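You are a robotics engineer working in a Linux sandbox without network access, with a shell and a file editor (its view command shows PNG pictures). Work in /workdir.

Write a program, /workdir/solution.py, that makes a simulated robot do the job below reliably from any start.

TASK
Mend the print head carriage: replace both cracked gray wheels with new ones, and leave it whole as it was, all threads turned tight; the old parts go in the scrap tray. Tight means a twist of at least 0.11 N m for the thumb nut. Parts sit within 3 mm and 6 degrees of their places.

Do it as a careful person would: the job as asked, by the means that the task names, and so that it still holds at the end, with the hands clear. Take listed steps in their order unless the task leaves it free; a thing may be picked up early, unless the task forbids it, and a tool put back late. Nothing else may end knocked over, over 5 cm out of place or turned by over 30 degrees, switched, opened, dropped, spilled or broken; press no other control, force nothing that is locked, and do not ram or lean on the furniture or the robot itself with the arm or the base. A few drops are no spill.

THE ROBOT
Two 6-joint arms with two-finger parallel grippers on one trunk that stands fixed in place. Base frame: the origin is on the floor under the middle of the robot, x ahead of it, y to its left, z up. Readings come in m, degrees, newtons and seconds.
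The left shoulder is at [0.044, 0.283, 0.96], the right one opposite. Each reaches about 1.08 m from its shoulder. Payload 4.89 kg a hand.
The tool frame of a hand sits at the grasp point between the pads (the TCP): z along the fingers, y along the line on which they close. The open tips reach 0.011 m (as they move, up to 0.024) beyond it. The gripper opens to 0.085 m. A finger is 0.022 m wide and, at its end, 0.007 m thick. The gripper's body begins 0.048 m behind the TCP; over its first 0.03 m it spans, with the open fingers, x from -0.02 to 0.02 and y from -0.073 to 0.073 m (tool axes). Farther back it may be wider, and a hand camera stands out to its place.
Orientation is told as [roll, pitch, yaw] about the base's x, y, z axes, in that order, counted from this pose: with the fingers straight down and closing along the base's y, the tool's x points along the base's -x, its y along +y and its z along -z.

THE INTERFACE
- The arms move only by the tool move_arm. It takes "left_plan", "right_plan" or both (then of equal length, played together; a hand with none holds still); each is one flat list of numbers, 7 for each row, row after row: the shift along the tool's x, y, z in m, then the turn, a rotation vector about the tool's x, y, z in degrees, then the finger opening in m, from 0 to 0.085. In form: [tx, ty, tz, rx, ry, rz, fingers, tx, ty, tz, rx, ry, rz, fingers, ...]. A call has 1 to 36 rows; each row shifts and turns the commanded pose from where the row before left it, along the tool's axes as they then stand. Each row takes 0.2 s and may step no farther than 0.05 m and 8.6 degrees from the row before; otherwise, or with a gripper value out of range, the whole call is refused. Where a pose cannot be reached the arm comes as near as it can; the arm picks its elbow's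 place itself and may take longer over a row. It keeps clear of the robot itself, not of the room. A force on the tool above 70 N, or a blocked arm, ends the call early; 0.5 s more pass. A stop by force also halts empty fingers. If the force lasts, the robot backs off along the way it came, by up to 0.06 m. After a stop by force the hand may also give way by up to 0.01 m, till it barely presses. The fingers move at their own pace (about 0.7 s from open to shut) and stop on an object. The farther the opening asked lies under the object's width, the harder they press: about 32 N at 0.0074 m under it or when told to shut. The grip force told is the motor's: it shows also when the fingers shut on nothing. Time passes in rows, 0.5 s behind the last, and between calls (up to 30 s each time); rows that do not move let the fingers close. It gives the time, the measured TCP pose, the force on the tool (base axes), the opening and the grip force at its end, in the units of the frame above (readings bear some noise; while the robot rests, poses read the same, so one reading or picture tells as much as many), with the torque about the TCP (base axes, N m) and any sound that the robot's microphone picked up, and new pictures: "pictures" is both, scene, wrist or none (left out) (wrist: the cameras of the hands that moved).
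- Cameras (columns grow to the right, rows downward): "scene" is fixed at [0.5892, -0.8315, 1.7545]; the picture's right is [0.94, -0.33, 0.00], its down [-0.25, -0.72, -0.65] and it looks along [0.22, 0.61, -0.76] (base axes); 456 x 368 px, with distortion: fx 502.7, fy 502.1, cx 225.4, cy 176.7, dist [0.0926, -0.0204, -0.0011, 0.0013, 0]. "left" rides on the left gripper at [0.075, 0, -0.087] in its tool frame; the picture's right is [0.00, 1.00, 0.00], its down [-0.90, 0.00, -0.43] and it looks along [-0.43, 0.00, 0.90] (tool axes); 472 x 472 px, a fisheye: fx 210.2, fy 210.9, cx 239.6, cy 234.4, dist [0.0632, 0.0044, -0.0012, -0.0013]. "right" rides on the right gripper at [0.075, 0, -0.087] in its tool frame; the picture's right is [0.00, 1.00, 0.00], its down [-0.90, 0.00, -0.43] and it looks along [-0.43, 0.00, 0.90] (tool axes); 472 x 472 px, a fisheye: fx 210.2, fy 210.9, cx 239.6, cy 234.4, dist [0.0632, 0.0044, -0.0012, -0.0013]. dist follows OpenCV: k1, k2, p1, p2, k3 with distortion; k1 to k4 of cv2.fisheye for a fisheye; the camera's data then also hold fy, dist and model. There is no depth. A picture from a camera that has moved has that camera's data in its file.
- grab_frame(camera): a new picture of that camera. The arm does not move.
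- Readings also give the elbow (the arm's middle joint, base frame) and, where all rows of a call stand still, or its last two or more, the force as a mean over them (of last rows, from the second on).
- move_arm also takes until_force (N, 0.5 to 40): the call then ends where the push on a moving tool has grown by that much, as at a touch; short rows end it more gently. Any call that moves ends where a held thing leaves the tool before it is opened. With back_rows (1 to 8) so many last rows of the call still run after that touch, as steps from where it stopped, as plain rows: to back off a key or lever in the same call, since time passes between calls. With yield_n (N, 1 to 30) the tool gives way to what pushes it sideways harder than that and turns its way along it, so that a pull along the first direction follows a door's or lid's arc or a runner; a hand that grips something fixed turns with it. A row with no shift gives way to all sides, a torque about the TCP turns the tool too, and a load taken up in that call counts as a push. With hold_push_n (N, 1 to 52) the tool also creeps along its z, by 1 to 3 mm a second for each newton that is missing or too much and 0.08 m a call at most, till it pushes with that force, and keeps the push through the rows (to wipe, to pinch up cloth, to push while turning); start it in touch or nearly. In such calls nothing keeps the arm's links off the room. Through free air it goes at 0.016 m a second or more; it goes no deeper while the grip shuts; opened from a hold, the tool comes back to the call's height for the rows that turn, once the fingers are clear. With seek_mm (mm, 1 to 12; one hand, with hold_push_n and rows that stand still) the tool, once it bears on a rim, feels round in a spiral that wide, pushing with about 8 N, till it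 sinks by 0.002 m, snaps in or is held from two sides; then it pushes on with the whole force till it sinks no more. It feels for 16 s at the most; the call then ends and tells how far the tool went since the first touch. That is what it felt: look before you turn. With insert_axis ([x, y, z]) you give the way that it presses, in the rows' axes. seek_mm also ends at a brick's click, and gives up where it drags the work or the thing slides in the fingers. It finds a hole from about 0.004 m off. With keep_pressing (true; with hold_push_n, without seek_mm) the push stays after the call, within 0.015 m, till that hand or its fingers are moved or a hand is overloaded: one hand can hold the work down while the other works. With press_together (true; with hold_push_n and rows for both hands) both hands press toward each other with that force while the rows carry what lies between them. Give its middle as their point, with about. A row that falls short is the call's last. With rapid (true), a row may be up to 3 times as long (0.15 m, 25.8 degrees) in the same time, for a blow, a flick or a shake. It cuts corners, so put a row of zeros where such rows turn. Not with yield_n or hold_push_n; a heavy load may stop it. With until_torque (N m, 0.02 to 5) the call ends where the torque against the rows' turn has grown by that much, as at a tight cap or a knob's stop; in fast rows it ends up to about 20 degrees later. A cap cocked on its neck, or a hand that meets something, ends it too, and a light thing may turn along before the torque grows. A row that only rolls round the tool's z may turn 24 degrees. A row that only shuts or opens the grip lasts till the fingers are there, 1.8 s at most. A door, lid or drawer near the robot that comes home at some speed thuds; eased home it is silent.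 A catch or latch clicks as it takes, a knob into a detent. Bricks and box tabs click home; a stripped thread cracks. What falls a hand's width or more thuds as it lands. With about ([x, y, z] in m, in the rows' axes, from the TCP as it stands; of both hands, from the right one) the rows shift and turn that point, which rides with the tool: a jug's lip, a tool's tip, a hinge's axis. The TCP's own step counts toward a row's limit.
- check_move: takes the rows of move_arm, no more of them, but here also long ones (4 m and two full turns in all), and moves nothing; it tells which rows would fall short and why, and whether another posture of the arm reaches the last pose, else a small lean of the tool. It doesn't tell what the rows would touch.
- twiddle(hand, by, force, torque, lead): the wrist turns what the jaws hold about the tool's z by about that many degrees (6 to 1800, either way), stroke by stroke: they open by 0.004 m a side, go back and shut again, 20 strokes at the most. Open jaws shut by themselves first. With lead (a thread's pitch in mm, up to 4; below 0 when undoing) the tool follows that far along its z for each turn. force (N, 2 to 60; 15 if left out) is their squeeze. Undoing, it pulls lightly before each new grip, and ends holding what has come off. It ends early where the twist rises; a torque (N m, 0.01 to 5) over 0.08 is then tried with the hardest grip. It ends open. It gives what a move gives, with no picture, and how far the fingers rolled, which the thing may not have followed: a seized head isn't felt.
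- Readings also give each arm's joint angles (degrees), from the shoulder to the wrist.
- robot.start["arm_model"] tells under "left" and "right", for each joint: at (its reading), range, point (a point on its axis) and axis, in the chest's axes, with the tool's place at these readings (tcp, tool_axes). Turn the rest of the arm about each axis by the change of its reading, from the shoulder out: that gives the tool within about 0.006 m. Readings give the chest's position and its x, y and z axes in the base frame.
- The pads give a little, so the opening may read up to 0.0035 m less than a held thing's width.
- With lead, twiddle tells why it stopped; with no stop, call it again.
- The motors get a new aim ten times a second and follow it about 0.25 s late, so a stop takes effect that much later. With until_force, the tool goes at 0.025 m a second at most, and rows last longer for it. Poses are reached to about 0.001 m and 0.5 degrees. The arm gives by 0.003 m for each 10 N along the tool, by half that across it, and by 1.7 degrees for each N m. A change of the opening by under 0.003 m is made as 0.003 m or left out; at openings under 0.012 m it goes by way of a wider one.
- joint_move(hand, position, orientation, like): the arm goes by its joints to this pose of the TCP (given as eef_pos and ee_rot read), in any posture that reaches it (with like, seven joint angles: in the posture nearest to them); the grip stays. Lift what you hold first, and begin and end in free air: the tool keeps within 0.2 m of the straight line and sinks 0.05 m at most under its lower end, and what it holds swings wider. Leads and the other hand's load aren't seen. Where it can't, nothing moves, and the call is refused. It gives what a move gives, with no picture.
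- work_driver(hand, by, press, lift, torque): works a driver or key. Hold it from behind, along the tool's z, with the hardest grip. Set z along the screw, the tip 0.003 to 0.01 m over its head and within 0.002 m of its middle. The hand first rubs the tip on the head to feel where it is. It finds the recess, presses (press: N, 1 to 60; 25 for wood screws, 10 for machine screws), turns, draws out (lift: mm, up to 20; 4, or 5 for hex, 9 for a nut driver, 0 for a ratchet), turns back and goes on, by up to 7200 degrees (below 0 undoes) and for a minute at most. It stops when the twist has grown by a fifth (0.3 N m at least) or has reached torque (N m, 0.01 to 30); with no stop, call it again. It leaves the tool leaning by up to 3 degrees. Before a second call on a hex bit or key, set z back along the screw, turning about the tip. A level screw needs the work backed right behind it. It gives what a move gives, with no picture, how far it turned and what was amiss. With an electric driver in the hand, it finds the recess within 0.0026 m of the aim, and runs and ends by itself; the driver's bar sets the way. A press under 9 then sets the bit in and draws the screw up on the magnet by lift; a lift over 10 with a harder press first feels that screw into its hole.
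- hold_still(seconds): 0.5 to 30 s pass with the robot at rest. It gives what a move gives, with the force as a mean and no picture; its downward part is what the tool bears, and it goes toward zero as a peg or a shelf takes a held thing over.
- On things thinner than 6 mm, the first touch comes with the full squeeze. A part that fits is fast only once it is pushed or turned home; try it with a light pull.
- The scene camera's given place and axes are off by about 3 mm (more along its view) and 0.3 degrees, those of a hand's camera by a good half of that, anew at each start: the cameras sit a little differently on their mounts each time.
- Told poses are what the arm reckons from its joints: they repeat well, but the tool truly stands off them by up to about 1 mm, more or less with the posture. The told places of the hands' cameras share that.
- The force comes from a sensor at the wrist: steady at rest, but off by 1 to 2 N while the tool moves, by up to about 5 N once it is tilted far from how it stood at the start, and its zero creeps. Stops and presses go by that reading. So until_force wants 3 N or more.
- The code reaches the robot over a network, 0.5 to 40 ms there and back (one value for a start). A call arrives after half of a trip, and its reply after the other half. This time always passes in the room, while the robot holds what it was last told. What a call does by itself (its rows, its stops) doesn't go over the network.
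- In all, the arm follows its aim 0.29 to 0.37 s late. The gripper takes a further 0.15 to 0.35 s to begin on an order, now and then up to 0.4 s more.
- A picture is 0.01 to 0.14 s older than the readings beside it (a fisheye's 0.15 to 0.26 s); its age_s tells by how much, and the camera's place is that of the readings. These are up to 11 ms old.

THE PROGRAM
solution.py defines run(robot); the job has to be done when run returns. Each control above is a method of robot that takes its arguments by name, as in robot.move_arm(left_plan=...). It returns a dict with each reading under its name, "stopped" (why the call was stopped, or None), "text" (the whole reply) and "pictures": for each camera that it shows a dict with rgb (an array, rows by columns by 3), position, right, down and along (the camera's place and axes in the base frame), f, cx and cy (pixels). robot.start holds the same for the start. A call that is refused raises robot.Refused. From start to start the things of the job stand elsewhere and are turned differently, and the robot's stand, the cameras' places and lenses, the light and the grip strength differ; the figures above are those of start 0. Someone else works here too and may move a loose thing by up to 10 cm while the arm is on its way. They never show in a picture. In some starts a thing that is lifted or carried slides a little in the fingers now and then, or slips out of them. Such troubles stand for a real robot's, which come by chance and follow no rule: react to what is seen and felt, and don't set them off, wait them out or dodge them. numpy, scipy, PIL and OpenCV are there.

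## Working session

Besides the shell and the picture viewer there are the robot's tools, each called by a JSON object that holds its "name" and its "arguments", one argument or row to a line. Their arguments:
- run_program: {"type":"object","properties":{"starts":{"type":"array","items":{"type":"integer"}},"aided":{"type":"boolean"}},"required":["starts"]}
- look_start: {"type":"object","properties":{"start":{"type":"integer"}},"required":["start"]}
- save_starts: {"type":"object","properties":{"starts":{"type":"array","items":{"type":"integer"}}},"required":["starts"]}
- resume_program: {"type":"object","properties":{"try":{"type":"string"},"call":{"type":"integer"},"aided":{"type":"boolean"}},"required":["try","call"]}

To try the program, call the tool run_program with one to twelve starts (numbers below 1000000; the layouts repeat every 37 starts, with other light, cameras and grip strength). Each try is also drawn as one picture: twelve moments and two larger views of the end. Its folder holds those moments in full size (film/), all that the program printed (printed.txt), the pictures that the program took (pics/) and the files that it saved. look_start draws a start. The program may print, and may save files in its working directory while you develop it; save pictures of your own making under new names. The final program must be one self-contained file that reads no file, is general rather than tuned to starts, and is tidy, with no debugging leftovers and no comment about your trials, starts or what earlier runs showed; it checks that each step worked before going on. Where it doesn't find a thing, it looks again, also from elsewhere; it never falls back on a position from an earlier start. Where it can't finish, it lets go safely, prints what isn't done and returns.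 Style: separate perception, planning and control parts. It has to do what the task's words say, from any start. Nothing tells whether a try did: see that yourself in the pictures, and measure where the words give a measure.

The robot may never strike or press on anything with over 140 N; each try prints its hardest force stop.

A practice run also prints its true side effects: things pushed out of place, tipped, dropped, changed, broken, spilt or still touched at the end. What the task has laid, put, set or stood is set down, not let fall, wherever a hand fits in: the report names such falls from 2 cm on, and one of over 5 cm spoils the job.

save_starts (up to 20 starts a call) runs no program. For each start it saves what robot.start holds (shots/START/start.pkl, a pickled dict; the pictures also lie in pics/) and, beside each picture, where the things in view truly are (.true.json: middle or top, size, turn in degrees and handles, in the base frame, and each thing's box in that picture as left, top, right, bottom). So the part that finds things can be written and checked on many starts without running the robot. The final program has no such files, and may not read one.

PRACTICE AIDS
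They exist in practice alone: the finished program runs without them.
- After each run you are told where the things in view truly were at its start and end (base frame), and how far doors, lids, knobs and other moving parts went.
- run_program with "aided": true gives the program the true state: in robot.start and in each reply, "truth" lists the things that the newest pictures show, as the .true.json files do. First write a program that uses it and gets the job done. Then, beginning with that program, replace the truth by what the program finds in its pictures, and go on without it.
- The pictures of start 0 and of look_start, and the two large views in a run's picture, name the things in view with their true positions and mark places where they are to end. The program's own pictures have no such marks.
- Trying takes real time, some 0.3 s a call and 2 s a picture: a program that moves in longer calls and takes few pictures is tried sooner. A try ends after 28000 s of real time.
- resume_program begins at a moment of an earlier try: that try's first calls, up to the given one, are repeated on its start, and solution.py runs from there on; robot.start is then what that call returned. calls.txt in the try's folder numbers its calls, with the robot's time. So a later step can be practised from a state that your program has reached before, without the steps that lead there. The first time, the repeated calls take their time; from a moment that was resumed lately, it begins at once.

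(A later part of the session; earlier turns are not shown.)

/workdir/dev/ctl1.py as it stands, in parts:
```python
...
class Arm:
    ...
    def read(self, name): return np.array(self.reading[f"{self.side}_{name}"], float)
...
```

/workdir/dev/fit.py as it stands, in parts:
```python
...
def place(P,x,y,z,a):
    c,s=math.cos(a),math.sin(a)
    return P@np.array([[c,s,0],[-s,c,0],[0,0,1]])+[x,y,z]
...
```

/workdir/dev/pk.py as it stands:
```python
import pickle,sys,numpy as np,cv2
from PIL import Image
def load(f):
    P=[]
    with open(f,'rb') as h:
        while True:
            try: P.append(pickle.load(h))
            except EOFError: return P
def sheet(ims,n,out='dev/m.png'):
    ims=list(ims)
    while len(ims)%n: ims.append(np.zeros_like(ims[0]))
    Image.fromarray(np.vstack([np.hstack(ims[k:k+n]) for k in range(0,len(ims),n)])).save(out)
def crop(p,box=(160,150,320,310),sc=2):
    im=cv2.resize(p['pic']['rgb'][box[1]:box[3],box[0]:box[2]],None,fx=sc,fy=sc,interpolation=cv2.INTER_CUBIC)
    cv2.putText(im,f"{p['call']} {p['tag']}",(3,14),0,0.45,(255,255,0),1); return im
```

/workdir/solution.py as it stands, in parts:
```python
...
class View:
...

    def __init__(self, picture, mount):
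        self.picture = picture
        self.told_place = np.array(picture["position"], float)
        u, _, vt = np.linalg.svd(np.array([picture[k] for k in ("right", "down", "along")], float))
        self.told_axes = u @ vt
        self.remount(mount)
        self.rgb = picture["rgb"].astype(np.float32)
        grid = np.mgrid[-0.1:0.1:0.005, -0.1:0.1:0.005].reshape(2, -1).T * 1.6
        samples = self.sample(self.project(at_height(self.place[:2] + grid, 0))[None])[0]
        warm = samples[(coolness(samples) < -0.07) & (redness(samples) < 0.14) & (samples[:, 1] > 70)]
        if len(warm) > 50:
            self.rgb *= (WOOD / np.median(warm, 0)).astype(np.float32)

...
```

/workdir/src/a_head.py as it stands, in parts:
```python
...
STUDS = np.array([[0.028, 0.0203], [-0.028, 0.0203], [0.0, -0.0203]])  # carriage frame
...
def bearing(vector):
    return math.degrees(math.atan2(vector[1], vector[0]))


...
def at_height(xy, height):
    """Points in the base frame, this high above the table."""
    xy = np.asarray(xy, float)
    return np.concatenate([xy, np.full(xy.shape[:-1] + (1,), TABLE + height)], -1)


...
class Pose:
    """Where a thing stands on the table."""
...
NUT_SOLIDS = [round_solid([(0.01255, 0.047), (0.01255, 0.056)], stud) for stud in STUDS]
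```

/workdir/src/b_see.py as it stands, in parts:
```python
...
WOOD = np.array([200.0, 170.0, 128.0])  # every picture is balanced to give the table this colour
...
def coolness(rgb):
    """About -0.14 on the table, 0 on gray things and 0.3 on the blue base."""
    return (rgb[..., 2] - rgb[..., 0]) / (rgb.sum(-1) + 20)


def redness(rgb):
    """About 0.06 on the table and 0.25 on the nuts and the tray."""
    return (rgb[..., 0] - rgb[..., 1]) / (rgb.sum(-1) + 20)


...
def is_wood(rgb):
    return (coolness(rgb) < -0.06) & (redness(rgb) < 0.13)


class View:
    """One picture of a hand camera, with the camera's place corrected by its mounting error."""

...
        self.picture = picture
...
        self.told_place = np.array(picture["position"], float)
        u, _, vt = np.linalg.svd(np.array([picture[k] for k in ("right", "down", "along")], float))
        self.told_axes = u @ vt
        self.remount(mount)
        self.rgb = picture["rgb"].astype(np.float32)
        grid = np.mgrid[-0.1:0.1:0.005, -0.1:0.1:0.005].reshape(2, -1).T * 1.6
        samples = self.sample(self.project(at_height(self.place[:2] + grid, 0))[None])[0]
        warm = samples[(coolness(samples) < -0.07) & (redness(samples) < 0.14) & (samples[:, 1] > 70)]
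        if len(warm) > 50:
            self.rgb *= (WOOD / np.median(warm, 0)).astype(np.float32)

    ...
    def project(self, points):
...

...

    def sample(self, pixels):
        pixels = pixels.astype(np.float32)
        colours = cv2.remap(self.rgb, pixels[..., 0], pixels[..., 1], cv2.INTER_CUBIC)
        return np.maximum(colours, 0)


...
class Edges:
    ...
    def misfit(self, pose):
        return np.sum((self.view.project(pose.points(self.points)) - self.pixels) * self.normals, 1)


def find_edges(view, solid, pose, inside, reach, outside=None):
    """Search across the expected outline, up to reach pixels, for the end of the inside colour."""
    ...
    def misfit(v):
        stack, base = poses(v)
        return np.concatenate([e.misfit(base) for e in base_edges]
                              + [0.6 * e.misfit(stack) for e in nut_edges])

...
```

```bash
cd /workdir; python - <<'E'
import sys; sys.path.insert(0,'dev')
from pk import *
P=load('runs/009_start9/pics.pks'); last=None
for p in P:
    w=sorted(tuple(t['centre'][:2]) for t in p['truth'] if t['name']=='roller wheel' and t['centre'][2]<0.75 and t['centre'][1]<0.2)
    if w and (w!=last or 350<p['call']<366): print(p['call'],p['tag'],p['pos'],w); last=w
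P=pickle.load(open('runs/008_start1/pics.pkl','rb'))
for p in P[-7:]: print(p['tag'],p['pos'],[t['centre'][:2] for t in p['truth'] if t['name']=='roller wheel' and t['centre'][2]<0.75])
E
cat > src/c_find.py <<'E'

def lobe_angle(view, carriage, stud):
    """The bearing of one of the ten lobes of the tight or nearly tight nut on this stud."""
    edges = find_edges(view, NUT_SOLIDS[stud], carriage, is_orange, 2)
    x, y = (edges.points[:, :2] - STUDS[stud]).T
    a = np.arctan2(y, x)
    terms = np.column_stack([np.cos(10 * a), np.sin(10 * a), np.cos(a), np.sin(a), np.ones(a.size)])
    wave = np.linalg.lstsq(terms, np.clip(-edges.misfit(carriage), -2, 2), rcond=None)[0]
    return carriage.yaw + bearing(wave) / 10


class Patch:
    """A square of the table as it would look from straight above, and what on it is not table."""

    def __init__(self, view, centre, half, height=0.007, cell=0.001):
        ticks = np.arange(-half, half + cell / 2, cell)
        self.view, self.cell = view, cell
        self.xy = np.asarray(centre[:2]) + np.stack(np.meshgrid(ticks, ticks, indexing="ij"), -1)
        points = at_height(self.xy, height)
        self.seen = view.sees(points)
        rgb = view.sample(view.project(points))
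        wood = (is_wood(rgb) & self.seen & (rgb[..., 1] > 60)).astype(np.float32)[..., None]
        box = (int(0.07 / cell),) * 2
        table = (cv2.blur(rgb * wood, box) + 0.01 * WOOD) / (cv2.blur(wood, box)[..., None] + 0.01)
        self.brightness = rgb.sum(-1) / table.sum(-1)
        self.red = (redness(rgb) > 0.12) & self.seen
        self.blue = (coolness(rgb) > 0.04) & self.seen
        self.gray = ((coolness(rgb) - coolness(table) > 0.055) | (self.brightness < 0.45))
        self.gray &= self.seen & ~self.red
        self.bare = self.seen & ~self.red & ~self.gray & (coolness(rgb) < -0.095)

    def share(self, mask, inner, outer):
        """For each cell: how much of the ring around it is in the mask, as far as it is seen."""
        n = math.ceil(outer / self.cell)
        radius = np.hypot(*np.mgrid[-n:n + 1, -n:n + 1]) * self.cell
        ring = ((radius >= inner) & (radius <= outer)).astype(np.float32)
        count, seen = (cv2.filter2D(m.astype(np.float32), -1, ring, borderType=cv2.BORDER_CONSTANT)
                       for m in (mask, self.seen))
        return count / np.maximum(seen, (0.6 if inner else 0.95) * ring.sum())

    def discs(self, mask, radius, filled=0.6):
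        """The middles of round spots of about this radius in the mask, with table around them."""
        score = self.share(mask, 0, radius)
        clear = self.share(self.seen & ~self.gray & ~self.red, radius + 0.004, radius + 0.009)
        score = np.where((score > filled) & (clear > 0.7), score + clear, 0)
        found = []
        while score.max() > 0:
            peak = self.xy[np.unravel_index(score.argmax(), score.shape)]
            gap = np.linalg.norm(self.xy - peak, axis=-1)
            found.append(self.xy[mask & (gap < radius + 0.004)].mean(0))
            score[gap < 2 * radius] = 0
        return found

    def blobs(self, mask, least, most):
        """The cells of each connected piece of the mask whose area lies between these."""
        mask = cv2.morphologyEx(mask.astype(np.uint8), cv2.MORPH_CLOSE, np.ones((3, 3), np.uint8))
        count, labels, stats, _ = cv2.connectedComponentsWithStats(mask)
        return [self.xy[labels == k] for k in range(1, count)
                if least <= stats[k, cv2.CC_STAT_AREA] * self.cell ** 2 <= most]


def rectangle(cells):
    """The pose, length and width of the smallest rectangle around these cells."""
    (x, y), (a, b), angle = cv2.minAreaRect((cells * 1000).astype(np.float32))
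    return Pose(np.array([x, y]) / 1000, angle if a >= b else angle + 90), max(a, b) / 1000, min(a, b) / 1000

E
python - <<'E'
s=open('/workdir/src/b_see.py').read()
s=s.replace('''    def __init__(self, picture, mount):
        self.picture = picture
''','''    def __init__(self, picture, mount, gap):
        self.picture = picture
        self.gap = gap  # the width that is free to look through between the fingers
''')
s=s.replace('''    def sample(self, pixels):''','''    def sees(self, points):
        """Which points lie in the picture, not too aslant, and are not hidden by the hand."""
        rays = points - self.place
        right, down, along = np.moveaxis(rays @ self.axes.T, -1, 0)
        length = np.linalg.norm(rays, axis=-1)
        inward, outward = 0.903 * down + 0.43 * along, 0.903 * along - 0.43 * down
        past_tips = inward < (0.51 + 1.2 * self.gap) * outward
        between = (np.abs(right) * 0.086 < (self.gap / 2 - 0.003) * inward) & (inward < 1.2 * outward)
        return (along > 0.55 * length) & (-rays[..., 2] > 0.6 * length) & (past_tips | between)

    def sample(self, pixels):''')
open('/workdir/src/b_see.py','w').write(s)
E
cat > dev/t5.py <<'E'
import sys; sys.path.insert(0,'dev')
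from pk import *
exec(open('src/a_head.py').read()+open('src/b_see.py').read()+open('src/c_find.py').read())
def vis(p):
    rgb=p.view.sample(p.view.project(at_height(p.xy,0.007))).clip(0,255).astype(np.uint8)
    o=rgb.copy(); o[p.gray]=(255,0,255); o[p.red]=(255,0,0); o[p.blue]=(0,0,255); o[p.bare]=o[p.bare]//2+np.uint8([0,90,0]); o[~p.seen]//=4
    return rgb,o
if __name__=='__main__':
    ims=[]
    for st,i in ((0,1),(1,3),(3,1),(27,2),(31,3),(32,1),(9,0),(20,3)):
        q=[p for p in pickle.load(open(f'runs/008_start{st}/pics.pkl','rb')) if p['tag']=='survey'][i]
        v=View(q['pic'],np.zeros(6),q['w']); p=Patch(v,v.place[:2]+[0.03,0],0.3,cell=0.0015); ims.append(vis(p)[1])
    sheet(ims,4)
E
python dev/t5.py
```

```text
3 cal [0.7859, 0.2451, 0.8951] [(0.695, 0.081)]
352 all parked [0.7363, 0.0369, 0.9049] [(0.695, 0.081)]
354 all parked [0.809, 0.5041, 0.9034] [(0.695, 0.081)]
356 find wheel [0.6947, 0.0811, 0.9049] [(0.695, 0.081)]
358 hover wheel [0.6952, 0.0809, 0.8399] [(0.695, 0.081)]
363 around1 wheel [0.6946, 0.0814, 0.7667] [(0.667, 0.145)]
cal [0.7852, 0.2228, 0.8292] [[0.64, 0.278], [0.824, 0.379]]
cal [0.7757, 0.2408, 0.8294] [[0.64, 0.278], [0.824, 0.379]]
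cal [0.7553, 0.2062, 0.8801] [[0.64, 0.278], [0.824, 0.379]]
wheel [0.64, 0.2785, 0.8594] [[0.64, 0.278], [0.824, 0.379]]
wheel [0.6403, 0.2782, 0.8] [[0.648, 0.224], [0.824, 0.379]]
wheel [0.8242, 0.3797, 0.8598] [[0.648, 0.224], [0.824, 0.379]]
wheel [0.8242, 0.3794, 0.8001] [[0.648, 0.224], [0.824, 0.379]]
```

View /workdir/dev/m.png

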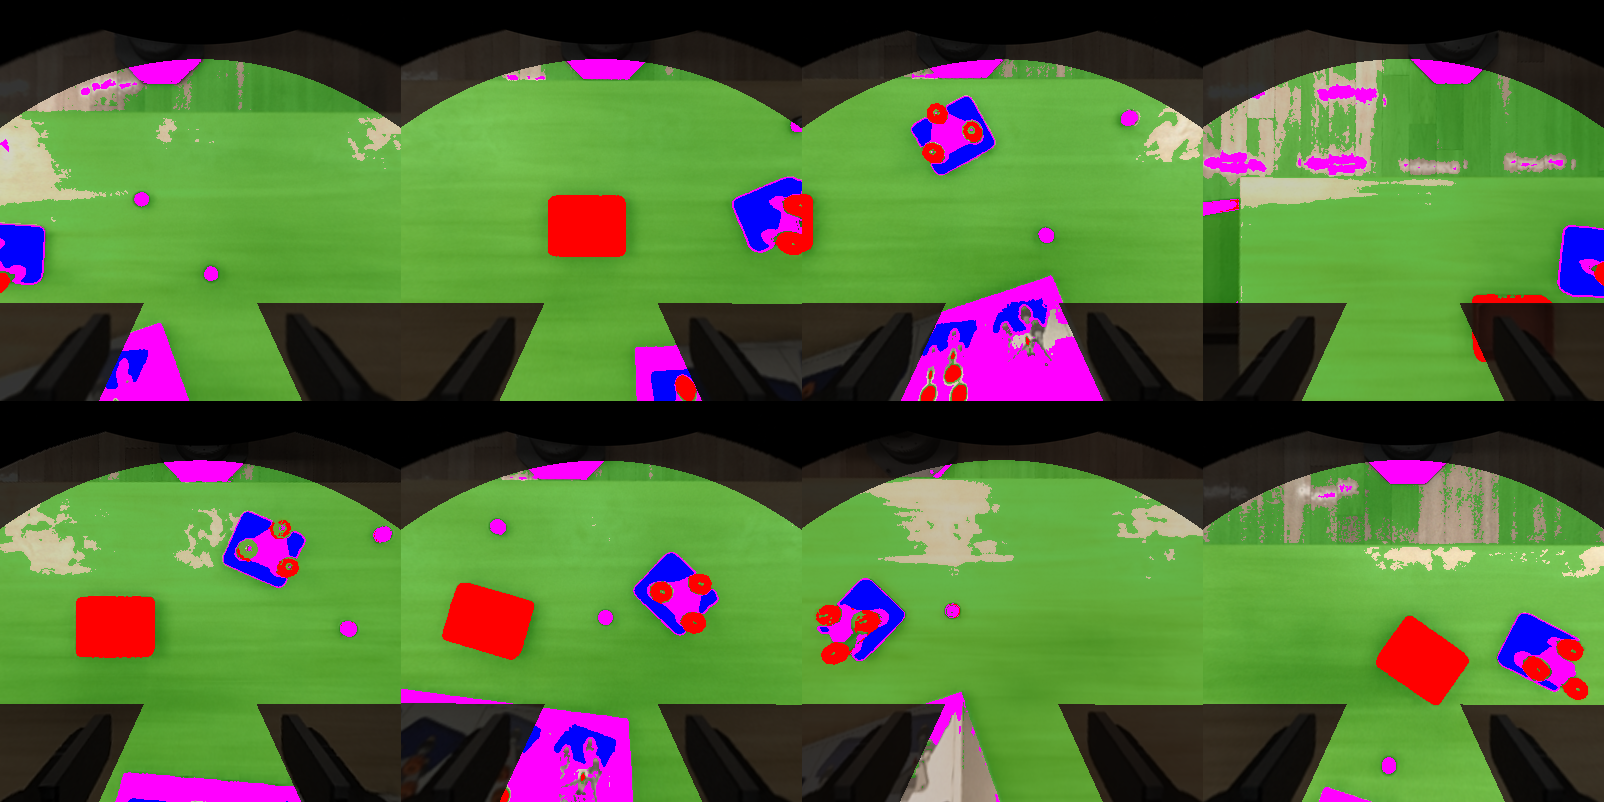

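```bash
cd /workdir; cat > dev/t6.py <<'E'
import sys; sys.path.insert(0,'dev')
from t5 import *
ims=[]
for st in (0,1,3,5,9,12,19,20,27,31,32):
    Q=[p for p in pickle.load(open(f'runs/008_start{st}/pics.pkl','rb')) if p['tag']=='survey']
    row=[]
    for q in Q[1::2]:
        v=View(q['pic'],np.zeros(6),q['w'])
        xs=np.arange(0.50,0.80,0.02); o=[]
        for x in xs:
            g=np.stack(np.meshgrid(np.arange(x-0.005,x+0.005,0.002),v.place[1]+np.arange(-0.15,0.15,0.002),indexing='ij'),-1)
            c=cv2.blur(v.sample(v.project(at_height(g,0))),(5,5))[2]
            y=(2*c[:,1]-c[:,0]-c[:,2])/(c[:,0]-c[:,2]+10)
            o.append('%3d/%3d'%tuple(np.percentile(y,[10,90])*100))
        print(st,' '.join(o[:13]))
E
python dev/t6.py
```

```text
0  -6/  0  -9/  9  -9/ 12  -9/  9 -12/  0 -12/ -1   4/  9  15/ 20  11/ 17   9/ 14   9/ 13  11/ 20  14/ 40
0  -1/  0  -8/ 12  -7/ 15  -6/ 16  -9/  0 -11/  0   2/  9  12/ 17  12/ 14  11/ 14  12/ 15  13/ 15  13/ 16
1  -4/  0 -12/  9 -10/  6 -11/  6  10/ 14  11/ 16  11/ 15   9/ 15   8/ 15  11/ 14  13/ 16  12/ 15  13/ 90
1  -3/  0  -5/ 11  -5/ 13  -5/ 14  13/ 16  13/ 15  13/ 16  12/ 15  13/ 14  13/ 16  13/ 17  14/ 16  14/ 19
3  -1/  1  -4/ 11  -3/ 15  -2/ 19  18/ 22  12/ 19  -4/ 93 -13/ 98 -14/100  -9/108  13/101  13/ 15  14/ 19
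3   0/  3  -3/ 21  -4/ 20  -2/ 30  15/ 18  14/ 19  14/ 18  14/ 94  13/104  13/ 95  14/ 20  13/ 15  16/ 21
5  -1/  0  -8/ 14  -5/ 16  -4/ 16  -8/  1 -11/  0   4/  9  14/ 19  13/ 15  13/ 15  13/ 15  13/ 15  14/ 89
5  -1/  0  -4/ 16  -4/ 14  -2/ 17  -7/  5  -7/  4   0/  6  14/ 17  12/ 19  12/ 21  12/ 15  12/ 16  13/ 18
9  -7/  0 -10/  0  -7/  0  -7/ -3  25/ 31  19/ 26  15/ 22  13/ 21  13/ 21  12/ 19   9/ 22   8/ 18   8/121
9  -8/  0 -12/ -1 -11/ -2 -11/ -5  16/ 20  12/ 19  16/ 21  14/ 20  13/ 18  10/ 19   5/ 22  11/ 17   4/ 25
12  -4/  0  -6/ 19  -7/ 15  -4/ 21  13/ 17  14/ 17  12/ 16  12/ 14  12/ 15  12/ 14  15/ 17  12/ 15  13/ 16
12  -1/  3  -3/ 21  -3/ 27  -1/ 32  14/ 15  14/ 15  13/ 15  12/ 15  13/ 15  14/ 15  15/ 17  14/ 16  15/ 19
19  -4/  0  -8/ 16  -4/ 13  -3/ 18  -6/  2  -8/  4  -9/  3 -10/  4  -6/  3  16/ 19  19/ 22  16/ 19  16/ 18
19  -1/  2  -6/ 17  -1/ 20  -1/ 20  -5/  7  -7/  5  -9/  4  -9/  3  -6/  3  16/ 22  15/ 19  16/ 18  15/ 18
20   0/  2   0/ 44   5/ 40   3/ 43   0/ 12  -1/ 10  -1/ 10   0/ 11   0/  9  25/ 37  24/ 38  22/ 31  19/ 23
20  -4/  0  -7/ 23  -3/ 25  -6/ 25  -8/  2  -8/  2 -10/  1  -8/  0  -6/  0  19/ 27  14/ 26  15/ 21  15/ 20
27   0/ 11   0/ 48   0/ 39   2/ 41   0/ 10   0/  9   0/  6   1/  8   1/  7   2/  6   0/ 57  13/ 16  18/ 22
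27   0/  7   5/ 44   3/ 57   3/ 46   1/ 47   1/103   0/ 13   0/ 10   1/ 10   2/ 18  -2/143  14/ 39  25/ 58
31  -6/  0 -10/  8 -10/  3 -11/  4  10/ 15   9/ 15   6/ 14 -10/ 14 -25/102   4/102  -8/ 15   3/ 14  11/ 15
31  -1/  0  -3/ 14  -5/ 19  -4/ 20  15/ 32  15/ 20  12/ 38   4/100 -16/ 57   6/ 42  -1/145   7/106  15/ 41
32  -5/  0  -8/  9  -7/  9  -6/  8  19/ 26  17/ 24  14/ 20  11/ 20  11/ 18  11/ 16  12/102  11/113 -15/ 20
32  -4/  0  -7/ 13  -5/ 10  -5/ 12  17/ 21  15/ 20  16/ 20  13/ 22  11/ 21  13/ 19  17/ 22  10/ 17 -46/ 22
```

```bash
cd /workdir && ls -la . src dev runs | head -120 && cat src/a_head.py
```

```text
.:
total 60
drwxr-xr-x  8 agent agent  4096 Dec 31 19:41 .
drwxr-xr-x 22 root  root   4096 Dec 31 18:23 ..
drwxr-xr-x  2 agent agent  4096 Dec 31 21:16 dev
drwxr-xr-x  2 agent agent  4096 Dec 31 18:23 pics
drwxr-xr-x 28 agent agent  4096 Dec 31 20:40 runs
drwxr-xr-x 39 agent agent  4096 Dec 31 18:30 shots
-rw-r--r--  1 agent agent 24908 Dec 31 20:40 solution.py
drwxr-xr-x  2 agent agent  4096 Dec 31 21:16 src
drwxr-xr-x  3 agent agent  4096 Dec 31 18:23 start0

dev:
total 7616
drwxr-xr-x 2 agent agent    4096 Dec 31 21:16 .
drwxr-xr-x 8 agent agent    4096 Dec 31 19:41 ..
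-rw-r--r-- 1 agent agent    1018 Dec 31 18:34 cam.py
-rw-r--r-- 1 agent agent    4066 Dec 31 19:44 ctl1.py
-rw-r--r-- 1 agent agent    1248 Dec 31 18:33 e1.py
-rw-r--r-- 1 agent agent    1223 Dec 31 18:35 e2.py
-rw-r--r-- 1 agent agent    1369 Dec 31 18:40 e3.py
-rw-r--r-- 1 agent agent    1528 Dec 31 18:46 e4.py
-rw-r--r-- 1 agent agent    2054 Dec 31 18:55 e5.py
-rw-r--r-- 1 agent agent    6173 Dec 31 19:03 e6.py
-rw-r--r-- 1 agent agent   11278 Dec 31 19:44 e7.py
-rw-r--r-- 1 agent agent   10405 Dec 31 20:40 e8.py
-rw-r--r-- 1 agent agent    4342 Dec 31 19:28 fit.py
-rw-r--r-- 1 agent agent    2064 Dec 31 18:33 lib0.py
-rw-r--r-- 1 agent agent  963814 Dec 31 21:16 m.png
-rw-r--r-- 1 agent agent 3245458 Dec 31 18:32 m0.png
-rw-r--r-- 1 agent agent 2346759 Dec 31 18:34 m1.png
-rw-r--r-- 1 agent agent     645 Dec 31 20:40 pk.py
-rw-r--r-- 1 agent agent     719 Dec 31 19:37 show.py
-rw-r--r-- 1 agent agent    2157 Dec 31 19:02 t1.py
-rw-r--r-- 1 agent agent    2437 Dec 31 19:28 t2.py
-rw-r--r-- 1 agent agent    1399 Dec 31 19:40 t3.py
-rw-r--r-- 1 agent agent     909 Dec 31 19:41 t4.py
-rw-r--r-- 1 agent agent     748 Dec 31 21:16 t5.py
-rw-r--r-- 1 agent agent     695 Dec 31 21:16 t6.py
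-rw-r--r-- 1 agent agent 1121239 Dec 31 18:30 z.png

runs:
total 112
drwxr-xr-x 28 agent agent 4096 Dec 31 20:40 .
drwxr-xr-x  8 agent agent 4096 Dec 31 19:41 ..
drwxr-xr-x  4 agent agent 4096 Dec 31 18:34 003_start8
drwxr-xr-x  4 agent agent 4096 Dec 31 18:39 004_start8
drwxr-xr-x  4 agent agent 4096 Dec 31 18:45 005_start8
drwxr-xr-x  4 agent agent 4096 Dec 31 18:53 006_start7
drwxr-xr-x  4 agent agent 4096 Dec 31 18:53 006_start8
drwxr-xr-x  4 agent agent 4096 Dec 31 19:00 007_start7
drwxr-xr-x  4 agent agent 4096 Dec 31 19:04 008_start0
drwxr-xr-x  4 agent agent 4096 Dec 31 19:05 008_start1
drwxr-xr-x  4 agent agent 4096 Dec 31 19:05 008_start12
drwxr-xr-x  4 agent agent 4096 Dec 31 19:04 008_start19
drwxr-xr-x  4 agent agent 4096 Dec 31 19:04 008_start20
drwxr-xr-x  4 agent agent 4096 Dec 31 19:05 008_start27
drwxr-xr-x  4 agent agent 4096 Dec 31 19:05 008_start3
drwxr-xr-x  4 agent agent 4096 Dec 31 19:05 008_start31
drwxr-xr-x  4 agent agent 4096 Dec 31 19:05 008_start32
drwxr-xr-x  4 agent agent 4096 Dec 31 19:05 008_start5
drwxr-xr-x  4 agent agent 4096 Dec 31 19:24 008_start7
drwxr-xr-x  4 agent agent 4096 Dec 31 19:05 008_start9
drwxr-xr-x  4 agent agent 4096 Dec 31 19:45 009_start0
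drwxr-xr-x  4 agent agent 4096 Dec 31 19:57 009_start1
drwxr-xr-x  4 agent agent 4096 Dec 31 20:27 009_start16
drwxr-xr-x  4 agent agent 4096 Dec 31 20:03 009_start21
drwxr-xr-x  4 agent agent 4096 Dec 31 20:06 009_start3
drwxr-xr-x  4 agent agent 4096 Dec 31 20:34 009_start9
drwxr-xr-x  4 agent agent 4096 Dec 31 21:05 010_start3
drwxr-xr-x  4 agent agent 4096 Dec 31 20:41 010_start9

src:
total 28
drwxr-xr-x 2 agent agent 4096 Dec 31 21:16 .
drwxr-xr-x 8 agent agent 4096 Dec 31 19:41 ..
-rw-r--r-- 1 agent agent 2705 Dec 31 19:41 a_head.py
-rw-r--r-- 1 agent agent 8441 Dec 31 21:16 b_see.py
-rw-r--r-- 1 agent agent 3610 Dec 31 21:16 c_find.py
"""Mend the print head carriage: swap its two cracked wheels for new ones."""
import math
from dataclasses import dataclass

import cv2
import numpy as np
from scipy.spatial.transform import Rotation

# ======================================================================================
# The parts. Lengths in m, angles in degrees, heights above the table.
# ======================================================================================

TABLE = 0.74
UP = np.array([0.0, 0.0, 1.0])

STUDS = np.array([[0.028, 0.0203], [-0.028, 0.0203], [0.0, -0.0203]])  # carriage frame
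STUD_TOP = 0.058
BLOCK = np.array([0.0, 0.010])  # middle of the plate's grip block, carriage frame


def turned(yaw):
    """The 2 x 2 matrix of a turn by yaw."""
    c, s = math.cos(math.radians(yaw)), math.sin(math.radians(yaw))
    return np.array([[c, -s], [s, c]])


def wrap(angle, period=360.0):
    return (angle + period / 2) % period - period / 2


def bearing(vector):
    return math.degrees(math.atan2(vector[1], vector[0]))


def distance(a, b):
    return float(np.hypot(a[0] - b[0], a[1] - b[1]))


def at_height(xy, height):
    """Points in the base frame, this high above the table."""
    xy = np.asarray(xy, float)
    return np.concatenate([xy, np.full(xy.shape[:-1] + (1,), TABLE + height)], -1)


@dataclass
class Pose:
    """Where a thing stands on the table."""
    xy: np.ndarray
    yaw: float = 0.0

    def point(self, local):
        return self.xy + np.asarray(local) @ turned(self.yaw).T

    def points(self, local):
        return np.column_stack([self.point(local[:, :2]), TABLE + local[:, 2]])


def round_solid(profile, centre=(0.0, 0.0)):
    """Points on a turned part with this profile of (radius, height) pairs."""
    a = np.linspace(0, 2 * np.pi, 48, endpoint=False)
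    return np.vstack([np.column_stack([centre[0] + r * np.cos(a), centre[1] + r * np.sin(a),
                                       np.full(a.size, z)]) for r, z in profile])


def slab_solid(length, width, corner, profile):
    """Points on a slab with round corners and a profile of (inset, height) pairs."""
    points = []
    for inset, z in profile:
        for k, (sx, sy) in enumerate([(1, 1), (-1, 1), (-1, -1), (1, -1)]):
            for a in np.linspace(0, np.pi / 2, 7) + k * np.pi / 2:
                points.append([sx * (length / 2 - corner) + (corner - inset) * math.cos(a),
                               sy * (width / 2 - corner) + (corner - inset) * math.sin(a), z])
    return np.array(points)


BASE_SOLID = slab_solid(0.100, 0.086, 0.0102, [(0.002, 0), (0, 0.002), (0, 0.0085), (0.001, 0.0095)])
NUT_SOLIDS = [round_solid([(0.01255, 0.047), (0.01255, 0.056)], stud) for stud in STUDS]
```

```bash
cd /workdir && cat src/b_see.py && cat src/c_find.py
```

```text
# ======================================================================================
# Perception
# ======================================================================================

WOOD = np.array([200.0, 170.0, 128.0])  # every picture is balanced to give the table this colour


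def step(x, width):
    return 0.5 + 0.5 * np.tanh(x / width)


def coolness(rgb):
    """About -0.14 on the table, 0 on gray things and 0.3 on the blue base."""
    return (rgb[..., 2] - rgb[..., 0]) / (rgb.sum(-1) + 20)


def redness(rgb):
    """About 0.06 on the table and 0.25 on the nuts and the tray."""
    return (rgb[..., 0] - rgb[..., 1]) / (rgb.sum(-1) + 20)


def is_blue(rgb):
    return step(coolness(rgb) - 0.05, 0.06)


def is_orange(rgb):
    return step(redness(rgb) - 0.16, 0.04)


def is_wood(rgb):
    return (coolness(rgb) < -0.06) & (redness(rgb) < 0.13)


class View:
    """One picture of a hand camera, with the camera's place corrected by its mounting error."""

    def __init__(self, picture, mount, gap):
        self.picture = picture
        self.gap = gap  # the width that is free to look through between the fingers
        self.told_place = np.array(picture["position"], float)
        u, _, vt = np.linalg.svd(np.array([picture[k] for k in ("right", "down", "along")], float))
        self.told_axes = u @ vt
        self.remount(mount)
        self.rgb = picture["rgb"].astype(np.float32)
        grid = np.mgrid[-0.1:0.1:0.005, -0.1:0.1:0.005].reshape(2, -1).T * 1.6
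        samples = self.sample(self.project(at_height(self.place[:2] + grid, 0))[None])[0]
        warm = samples[(coolness(samples) < -0.07) & (redness(samples) < 0.14) & (samples[:, 1] > 70)]
        if len(warm) > 50:
            self.rgb *= (WOOD / np.median(warm, 0)).astype(np.float32)

    def remount(self, mount):
        self.place = self.told_place + self.told_axes.T @ mount[:3]
        self.axes = Rotation.from_rotvec(mount[3:]).as_matrix().T @ self.told_axes

    def project(self, points):
        pic = self.picture
        q = (np.asarray(points, float) - self.place) @ self.axes.T
        radius = np.hypot(q[..., 0], q[..., 1]) + 1e-12
        angle = np.arctan2(radius, q[..., 2])
        scale = angle * np.polyval([*pic["dist"][3::-1], 1.0], angle ** 2) / radius
        return np.stack([pic["f"] * q[..., 0] * scale + pic["cx"],
                         pic["fy"] * q[..., 1] * scale + pic["cy"]], -1)

    def sees(self, points):
        """Which points lie in the picture, not too aslant, and are not hidden by the hand."""
        rays = points - self.place
        right, down, along = np.moveaxis(rays @ self.axes.T, -1, 0)
        length = np.linalg.norm(rays, axis=-1)
        inward, outward = 0.903 * down + 0.43 * along, 0.903 * along - 0.43 * down
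        past_tips = inward < (0.51 + 1.2 * self.gap) * outward
        between = (np.abs(right) * 0.086 < (self.gap / 2 - 0.003) * inward) & (inward < 1.2 * outward)
        return (along > 0.55 * length) & (-rays[..., 2] > 0.6 * length) & (past_tips | between)

    def sample(self, pixels):
        pixels = pixels.astype(np.float32)
        colours = cv2.remap(self.rgb, pixels[..., 0], pixels[..., 1], cv2.INTER_CUBIC)
        return np.maximum(colours, 0)


def silhouette(view, solid, pose):
    """Points of a convex solid that make its outline in the view, and the outline's normals."""
    world = pose.points(solid)
    rays = world - view.place
    ahead = rays.mean(0) / np.linalg.norm(rays.mean(0))
    across = np.cross(ahead, view.axes[1])
    across /= np.linalg.norm(across)
    flat = np.column_stack([rays @ across, rays @ np.cross(ahead, across)])
    flat *= view.picture["f"] / (rays @ ahead)[:, None]
    first = cv2.convexHull(flat.astype(np.float32), returnPoints=False)[:, 0]
    second = np.roll(first, -1)
    lengths = np.linalg.norm(flat[second] - flat[first], axis=1)
    ends = np.concatenate([[0], np.cumsum(lengths)])
    along = np.linspace(0, ends[-1], int(np.clip(ends[-1] / 1.5, 24, 400)), endpoint=False)
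    k = np.searchsorted(ends, along, side="right") - 1
    sides = solid[second[k]] - solid[first[k]]
    points = solid[first[k]] + sides * ((along - ends[k]) / lengths[k])[:, None]
    pixels = view.project(pose.points(points))
    tangents = view.project(pose.points(points + 1e-3 * sides)) - pixels
    normals = tangents[:, ::-1] * [1, -1] / np.linalg.norm(tangents, axis=1, keepdims=True)
    return points, pixels, normals * np.sign(np.sum(normals * (pixels - pixels.mean(0))))


@dataclass
class Edges:
    """Outline points of a solid, and the pixels at which a view really shows that outline."""
    view: View
    points: np.ndarray
    pixels: np.ndarray
    normals: np.ndarray
    share: float

    def misfit(self, pose):
        return np.sum((self.view.project(pose.points(self.points)) - self.pixels) * self.normals, 1)


def find_edges(view, solid, pose, inside, reach, outside=None):
    """Search across the expected outline, up to reach pixels, for the end of the inside colour."""
    points, pixels, normals = silhouette(view, solid, pose)
    offsets = np.arange(-reach - 2.5, reach + 2.51, 0.25)
    colours = view.sample(pixels[:, None] + offsets[None, :, None] * normals[:, None])
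    member = inside(colours)
    gap = 8
    score = member[:, :-2 * gap] * (1 - member[:, 2 * gap:])
    score *= np.clip(member[:, gap - 3:-gap - 3] - member[:, gap + 3:3 - gap], 0, 1)
    best = np.argmax(score * (1 - 0.3 * np.abs(offsets[gap:-gap]) / (reach + 1)), 1)
    rows = np.arange(len(pixels))
    within, beyond = colours[rows, best], colours[rows, best + 2 * gap]
    found = score[rows, best] > 0.2
    if outside is not None:
        found &= outside(beyond)
    blend = np.einsum("ijk,ik->ij", colours, within - beyond)
    middles = (offsets[:-1] + offsets[1:]) / 2
    slope = np.clip(blend[:, :-1] - blend[:, 1:], 0, None) ** 2
    slope *= np.abs(middles[None] - offsets[best + gap][:, None]) <= 2
    shift = (slope * middles).sum(1) / (slope.sum(1) + 1e-9)
    return Edges(view, points[found], (pixels + shift[:, None] * normals)[found], normals[found],
                 float(found.mean()))


def robust_fit(misfit, x, expected, spread, tolerance):
    """Gauss-Newton on pixel misfits, blind to outliers and held near what is expected."""
    for _ in range(3):
        r = misfit(x)
        slopes = np.column_stack([(misfit(x + 0.01 * d) - r) / 0.01 for d in np.diag(spread)])
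        weighted = slopes.T / (1 + (r / tolerance) ** 2)
        x = x - spread * np.linalg.solve(weighted @ slopes + np.eye(len(x)),
                                         weighted @ r + (x - expected) / spread)
    return x


def fit_base(view, guess):
    """The pose of the blue base near a guess, and the share of its outline that agrees."""
    x = np.array([*guess.xy, guess.yaw])
    for reach in (7, 4, 2):
        edges = find_edges(view, BASE_SOLID, Pose(x[:2], x[2]), is_blue, reach, is_wood)
        if edges.share < 0.1:
            return guess, 0.0
        x = robust_fit(lambda v: edges.misfit(Pose(v[:2], v[2])), x, x,
                       np.array([0.01, 0.01, 10.0]), 0.25 * reach)
    pose = Pose(x[:2], x[2])
    return pose, edges.share * float(np.mean(np.abs(edges.misfit(pose)) < 0.8))


def calibrate(views, guess):
    """From views all round the whole carriage: its pose, the camera's mounting error, the amount
    by which light and shadow shift the base's outline, and the share of outlines that agree."""
    x = expected = np.array([*guess.xy, guess.yaw] + [0.0] * 8)
    spread = np.array([0.02, 0.02, 10.0] + [0.002] * 3 + [0.004] * 3 + [0.0003] * 2)

    def poses(v):
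        for view in views:
            view.remount(v[3:9])
        return Pose(v[:2], v[2]), Pose(v[:2] + v[9:], v[2])

    def misfit(v):
        stack, base = poses(v)
        return np.concatenate([e.misfit(base) for e in base_edges]
                              + [0.6 * e.misfit(stack) for e in nut_edges])

    for reach in (9, 6, 3, 2):
        stack, base = poses(x)
        base_edges = [find_edges(v, BASE_SOLID, base, is_blue, reach, is_wood) for v in views]
        nut_edges = [find_edges(v, nut, stack, is_orange, reach) for v in views for nut in NUT_SOLIDS]
        x = robust_fit(misfit, x, expected, spread, 0.25 * reach)
    share = np.mean([e.share for e in base_edges + nut_edges]) * np.mean(np.abs(misfit(x)) < 0.8)
    return poses(x)[0], x[3:9], x[9:], float(share)


def lobe_angle(view, carriage, stud):
    """The bearing of one of the ten lobes of the tight or nearly tight nut on this stud."""
    edges = find_edges(view, NUT_SOLIDS[stud], carriage, is_orange, 2)
    x, y = (edges.points[:, :2] - STUDS[stud]).T
    a = np.arctan2(y, x)
    terms = np.column_stack([np.cos(10 * a), np.sin(10 * a), np.cos(a), np.sin(a), np.ones(a.size)])
    wave = np.linalg.lstsq(terms, np.clip(-edges.misfit(carriage), -2, 2), rcond=None)[0]
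    return carriage.yaw + bearing(wave) / 10


class Patch:
    """A square of the table as it would look from straight above, and what on it is not table."""

    def __init__(self, view, centre, half, height=0.007, cell=0.001):
        ticks = np.arange(-half, half + cell / 2, cell)
        self.view, self.cell = view, cell
        self.xy = np.asarray(centre[:2]) + np.stack(np.meshgrid(ticks, ticks, indexing="ij"), -1)
        points = at_height(self.xy, height)
        self.seen = view.sees(points)
        rgb = view.sample(view.project(points))
        wood = (is_wood(rgb) & self.seen & (rgb[..., 1] > 60)).astype(np.float32)[..., None]
        box = (int(0.07 / cell),) * 2
        table = (cv2.blur(rgb * wood, box) + 0.01 * WOOD) / (cv2.blur(wood, box)[..., None] + 0.01)
        self.brightness = rgb.sum(-1) / table.sum(-1)
        self.red = (redness(rgb) > 0.12) & self.seen
        self.blue = (coolness(rgb) > 0.04) & self.seen
        self.gray = ((coolness(rgb) - coolness(table) > 0.055) | (self.brightness < 0.45))
        self.gray &= self.seen & ~self.red
        self.bare = self.seen & ~self.red & ~self.gray & (coolness(rgb) < -0.095)

    def share(self, mask, inner, outer):
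        """For each cell: how much of the ring around it is in the mask, as far as it is seen."""
        n = math.ceil(outer / self.cell)
        radius = np.hypot(*np.mgrid[-n:n + 1, -n:n + 1]) * self.cell
        ring = ((radius >= inner) & (radius <= outer)).astype(np.float32)
        count, seen = (cv2.filter2D(m.astype(np.float32), -1, ring, borderType=cv2.BORDER_CONSTANT)
                       for m in (mask, self.seen))
        return count / np.maximum(seen, (0.6 if inner else 0.95) * ring.sum())

    def discs(self, mask, radius, filled=0.6):
        """The middles of round spots of about this radius in the mask, with table around them."""
        score = self.share(mask, 0, radius)
        clear = self.share(self.seen & ~self.gray & ~self.red, radius + 0.004, radius + 0.009)
        score = np.where((score > filled) & (clear > 0.7), score + clear, 0)
        found = []
        while score.max() > 0:
            peak = self.xy[np.unravel_index(score.argmax(), score.shape)]
            gap = np.linalg.norm(self.xy - peak, axis=-1)
            found.append(self.xy[mask & (gap < radius + 0.004)].mean(0))
            score[gap < 2 * radius] = 0
        return found

    def blobs(self, mask, least, most):
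        """The cells of each connected piece of the mask whose area lies between these."""
        mask = cv2.morphologyEx(mask.astype(np.uint8), cv2.MORPH_CLOSE, np.ones((3, 3), np.uint8))
        count, labels, stats, _ = cv2.connectedComponentsWithStats(mask)
        return [self.xy[labels == k] for k in range(1, count)
                if least <= stats[k, cv2.CC_STAT_AREA] * self.cell ** 2 <= most]


def rectangle(cells):
    """The pose, length and width of the smallest rectangle around these cells."""
    (x, y), (a, b), angle = cv2.minAreaRect((cells * 1000).astype(np.float32))
    return Pose(np.array([x, y]) / 1000, angle if a >= b else angle + 90), max(a, b) / 1000, min(a, b) / 1000
```

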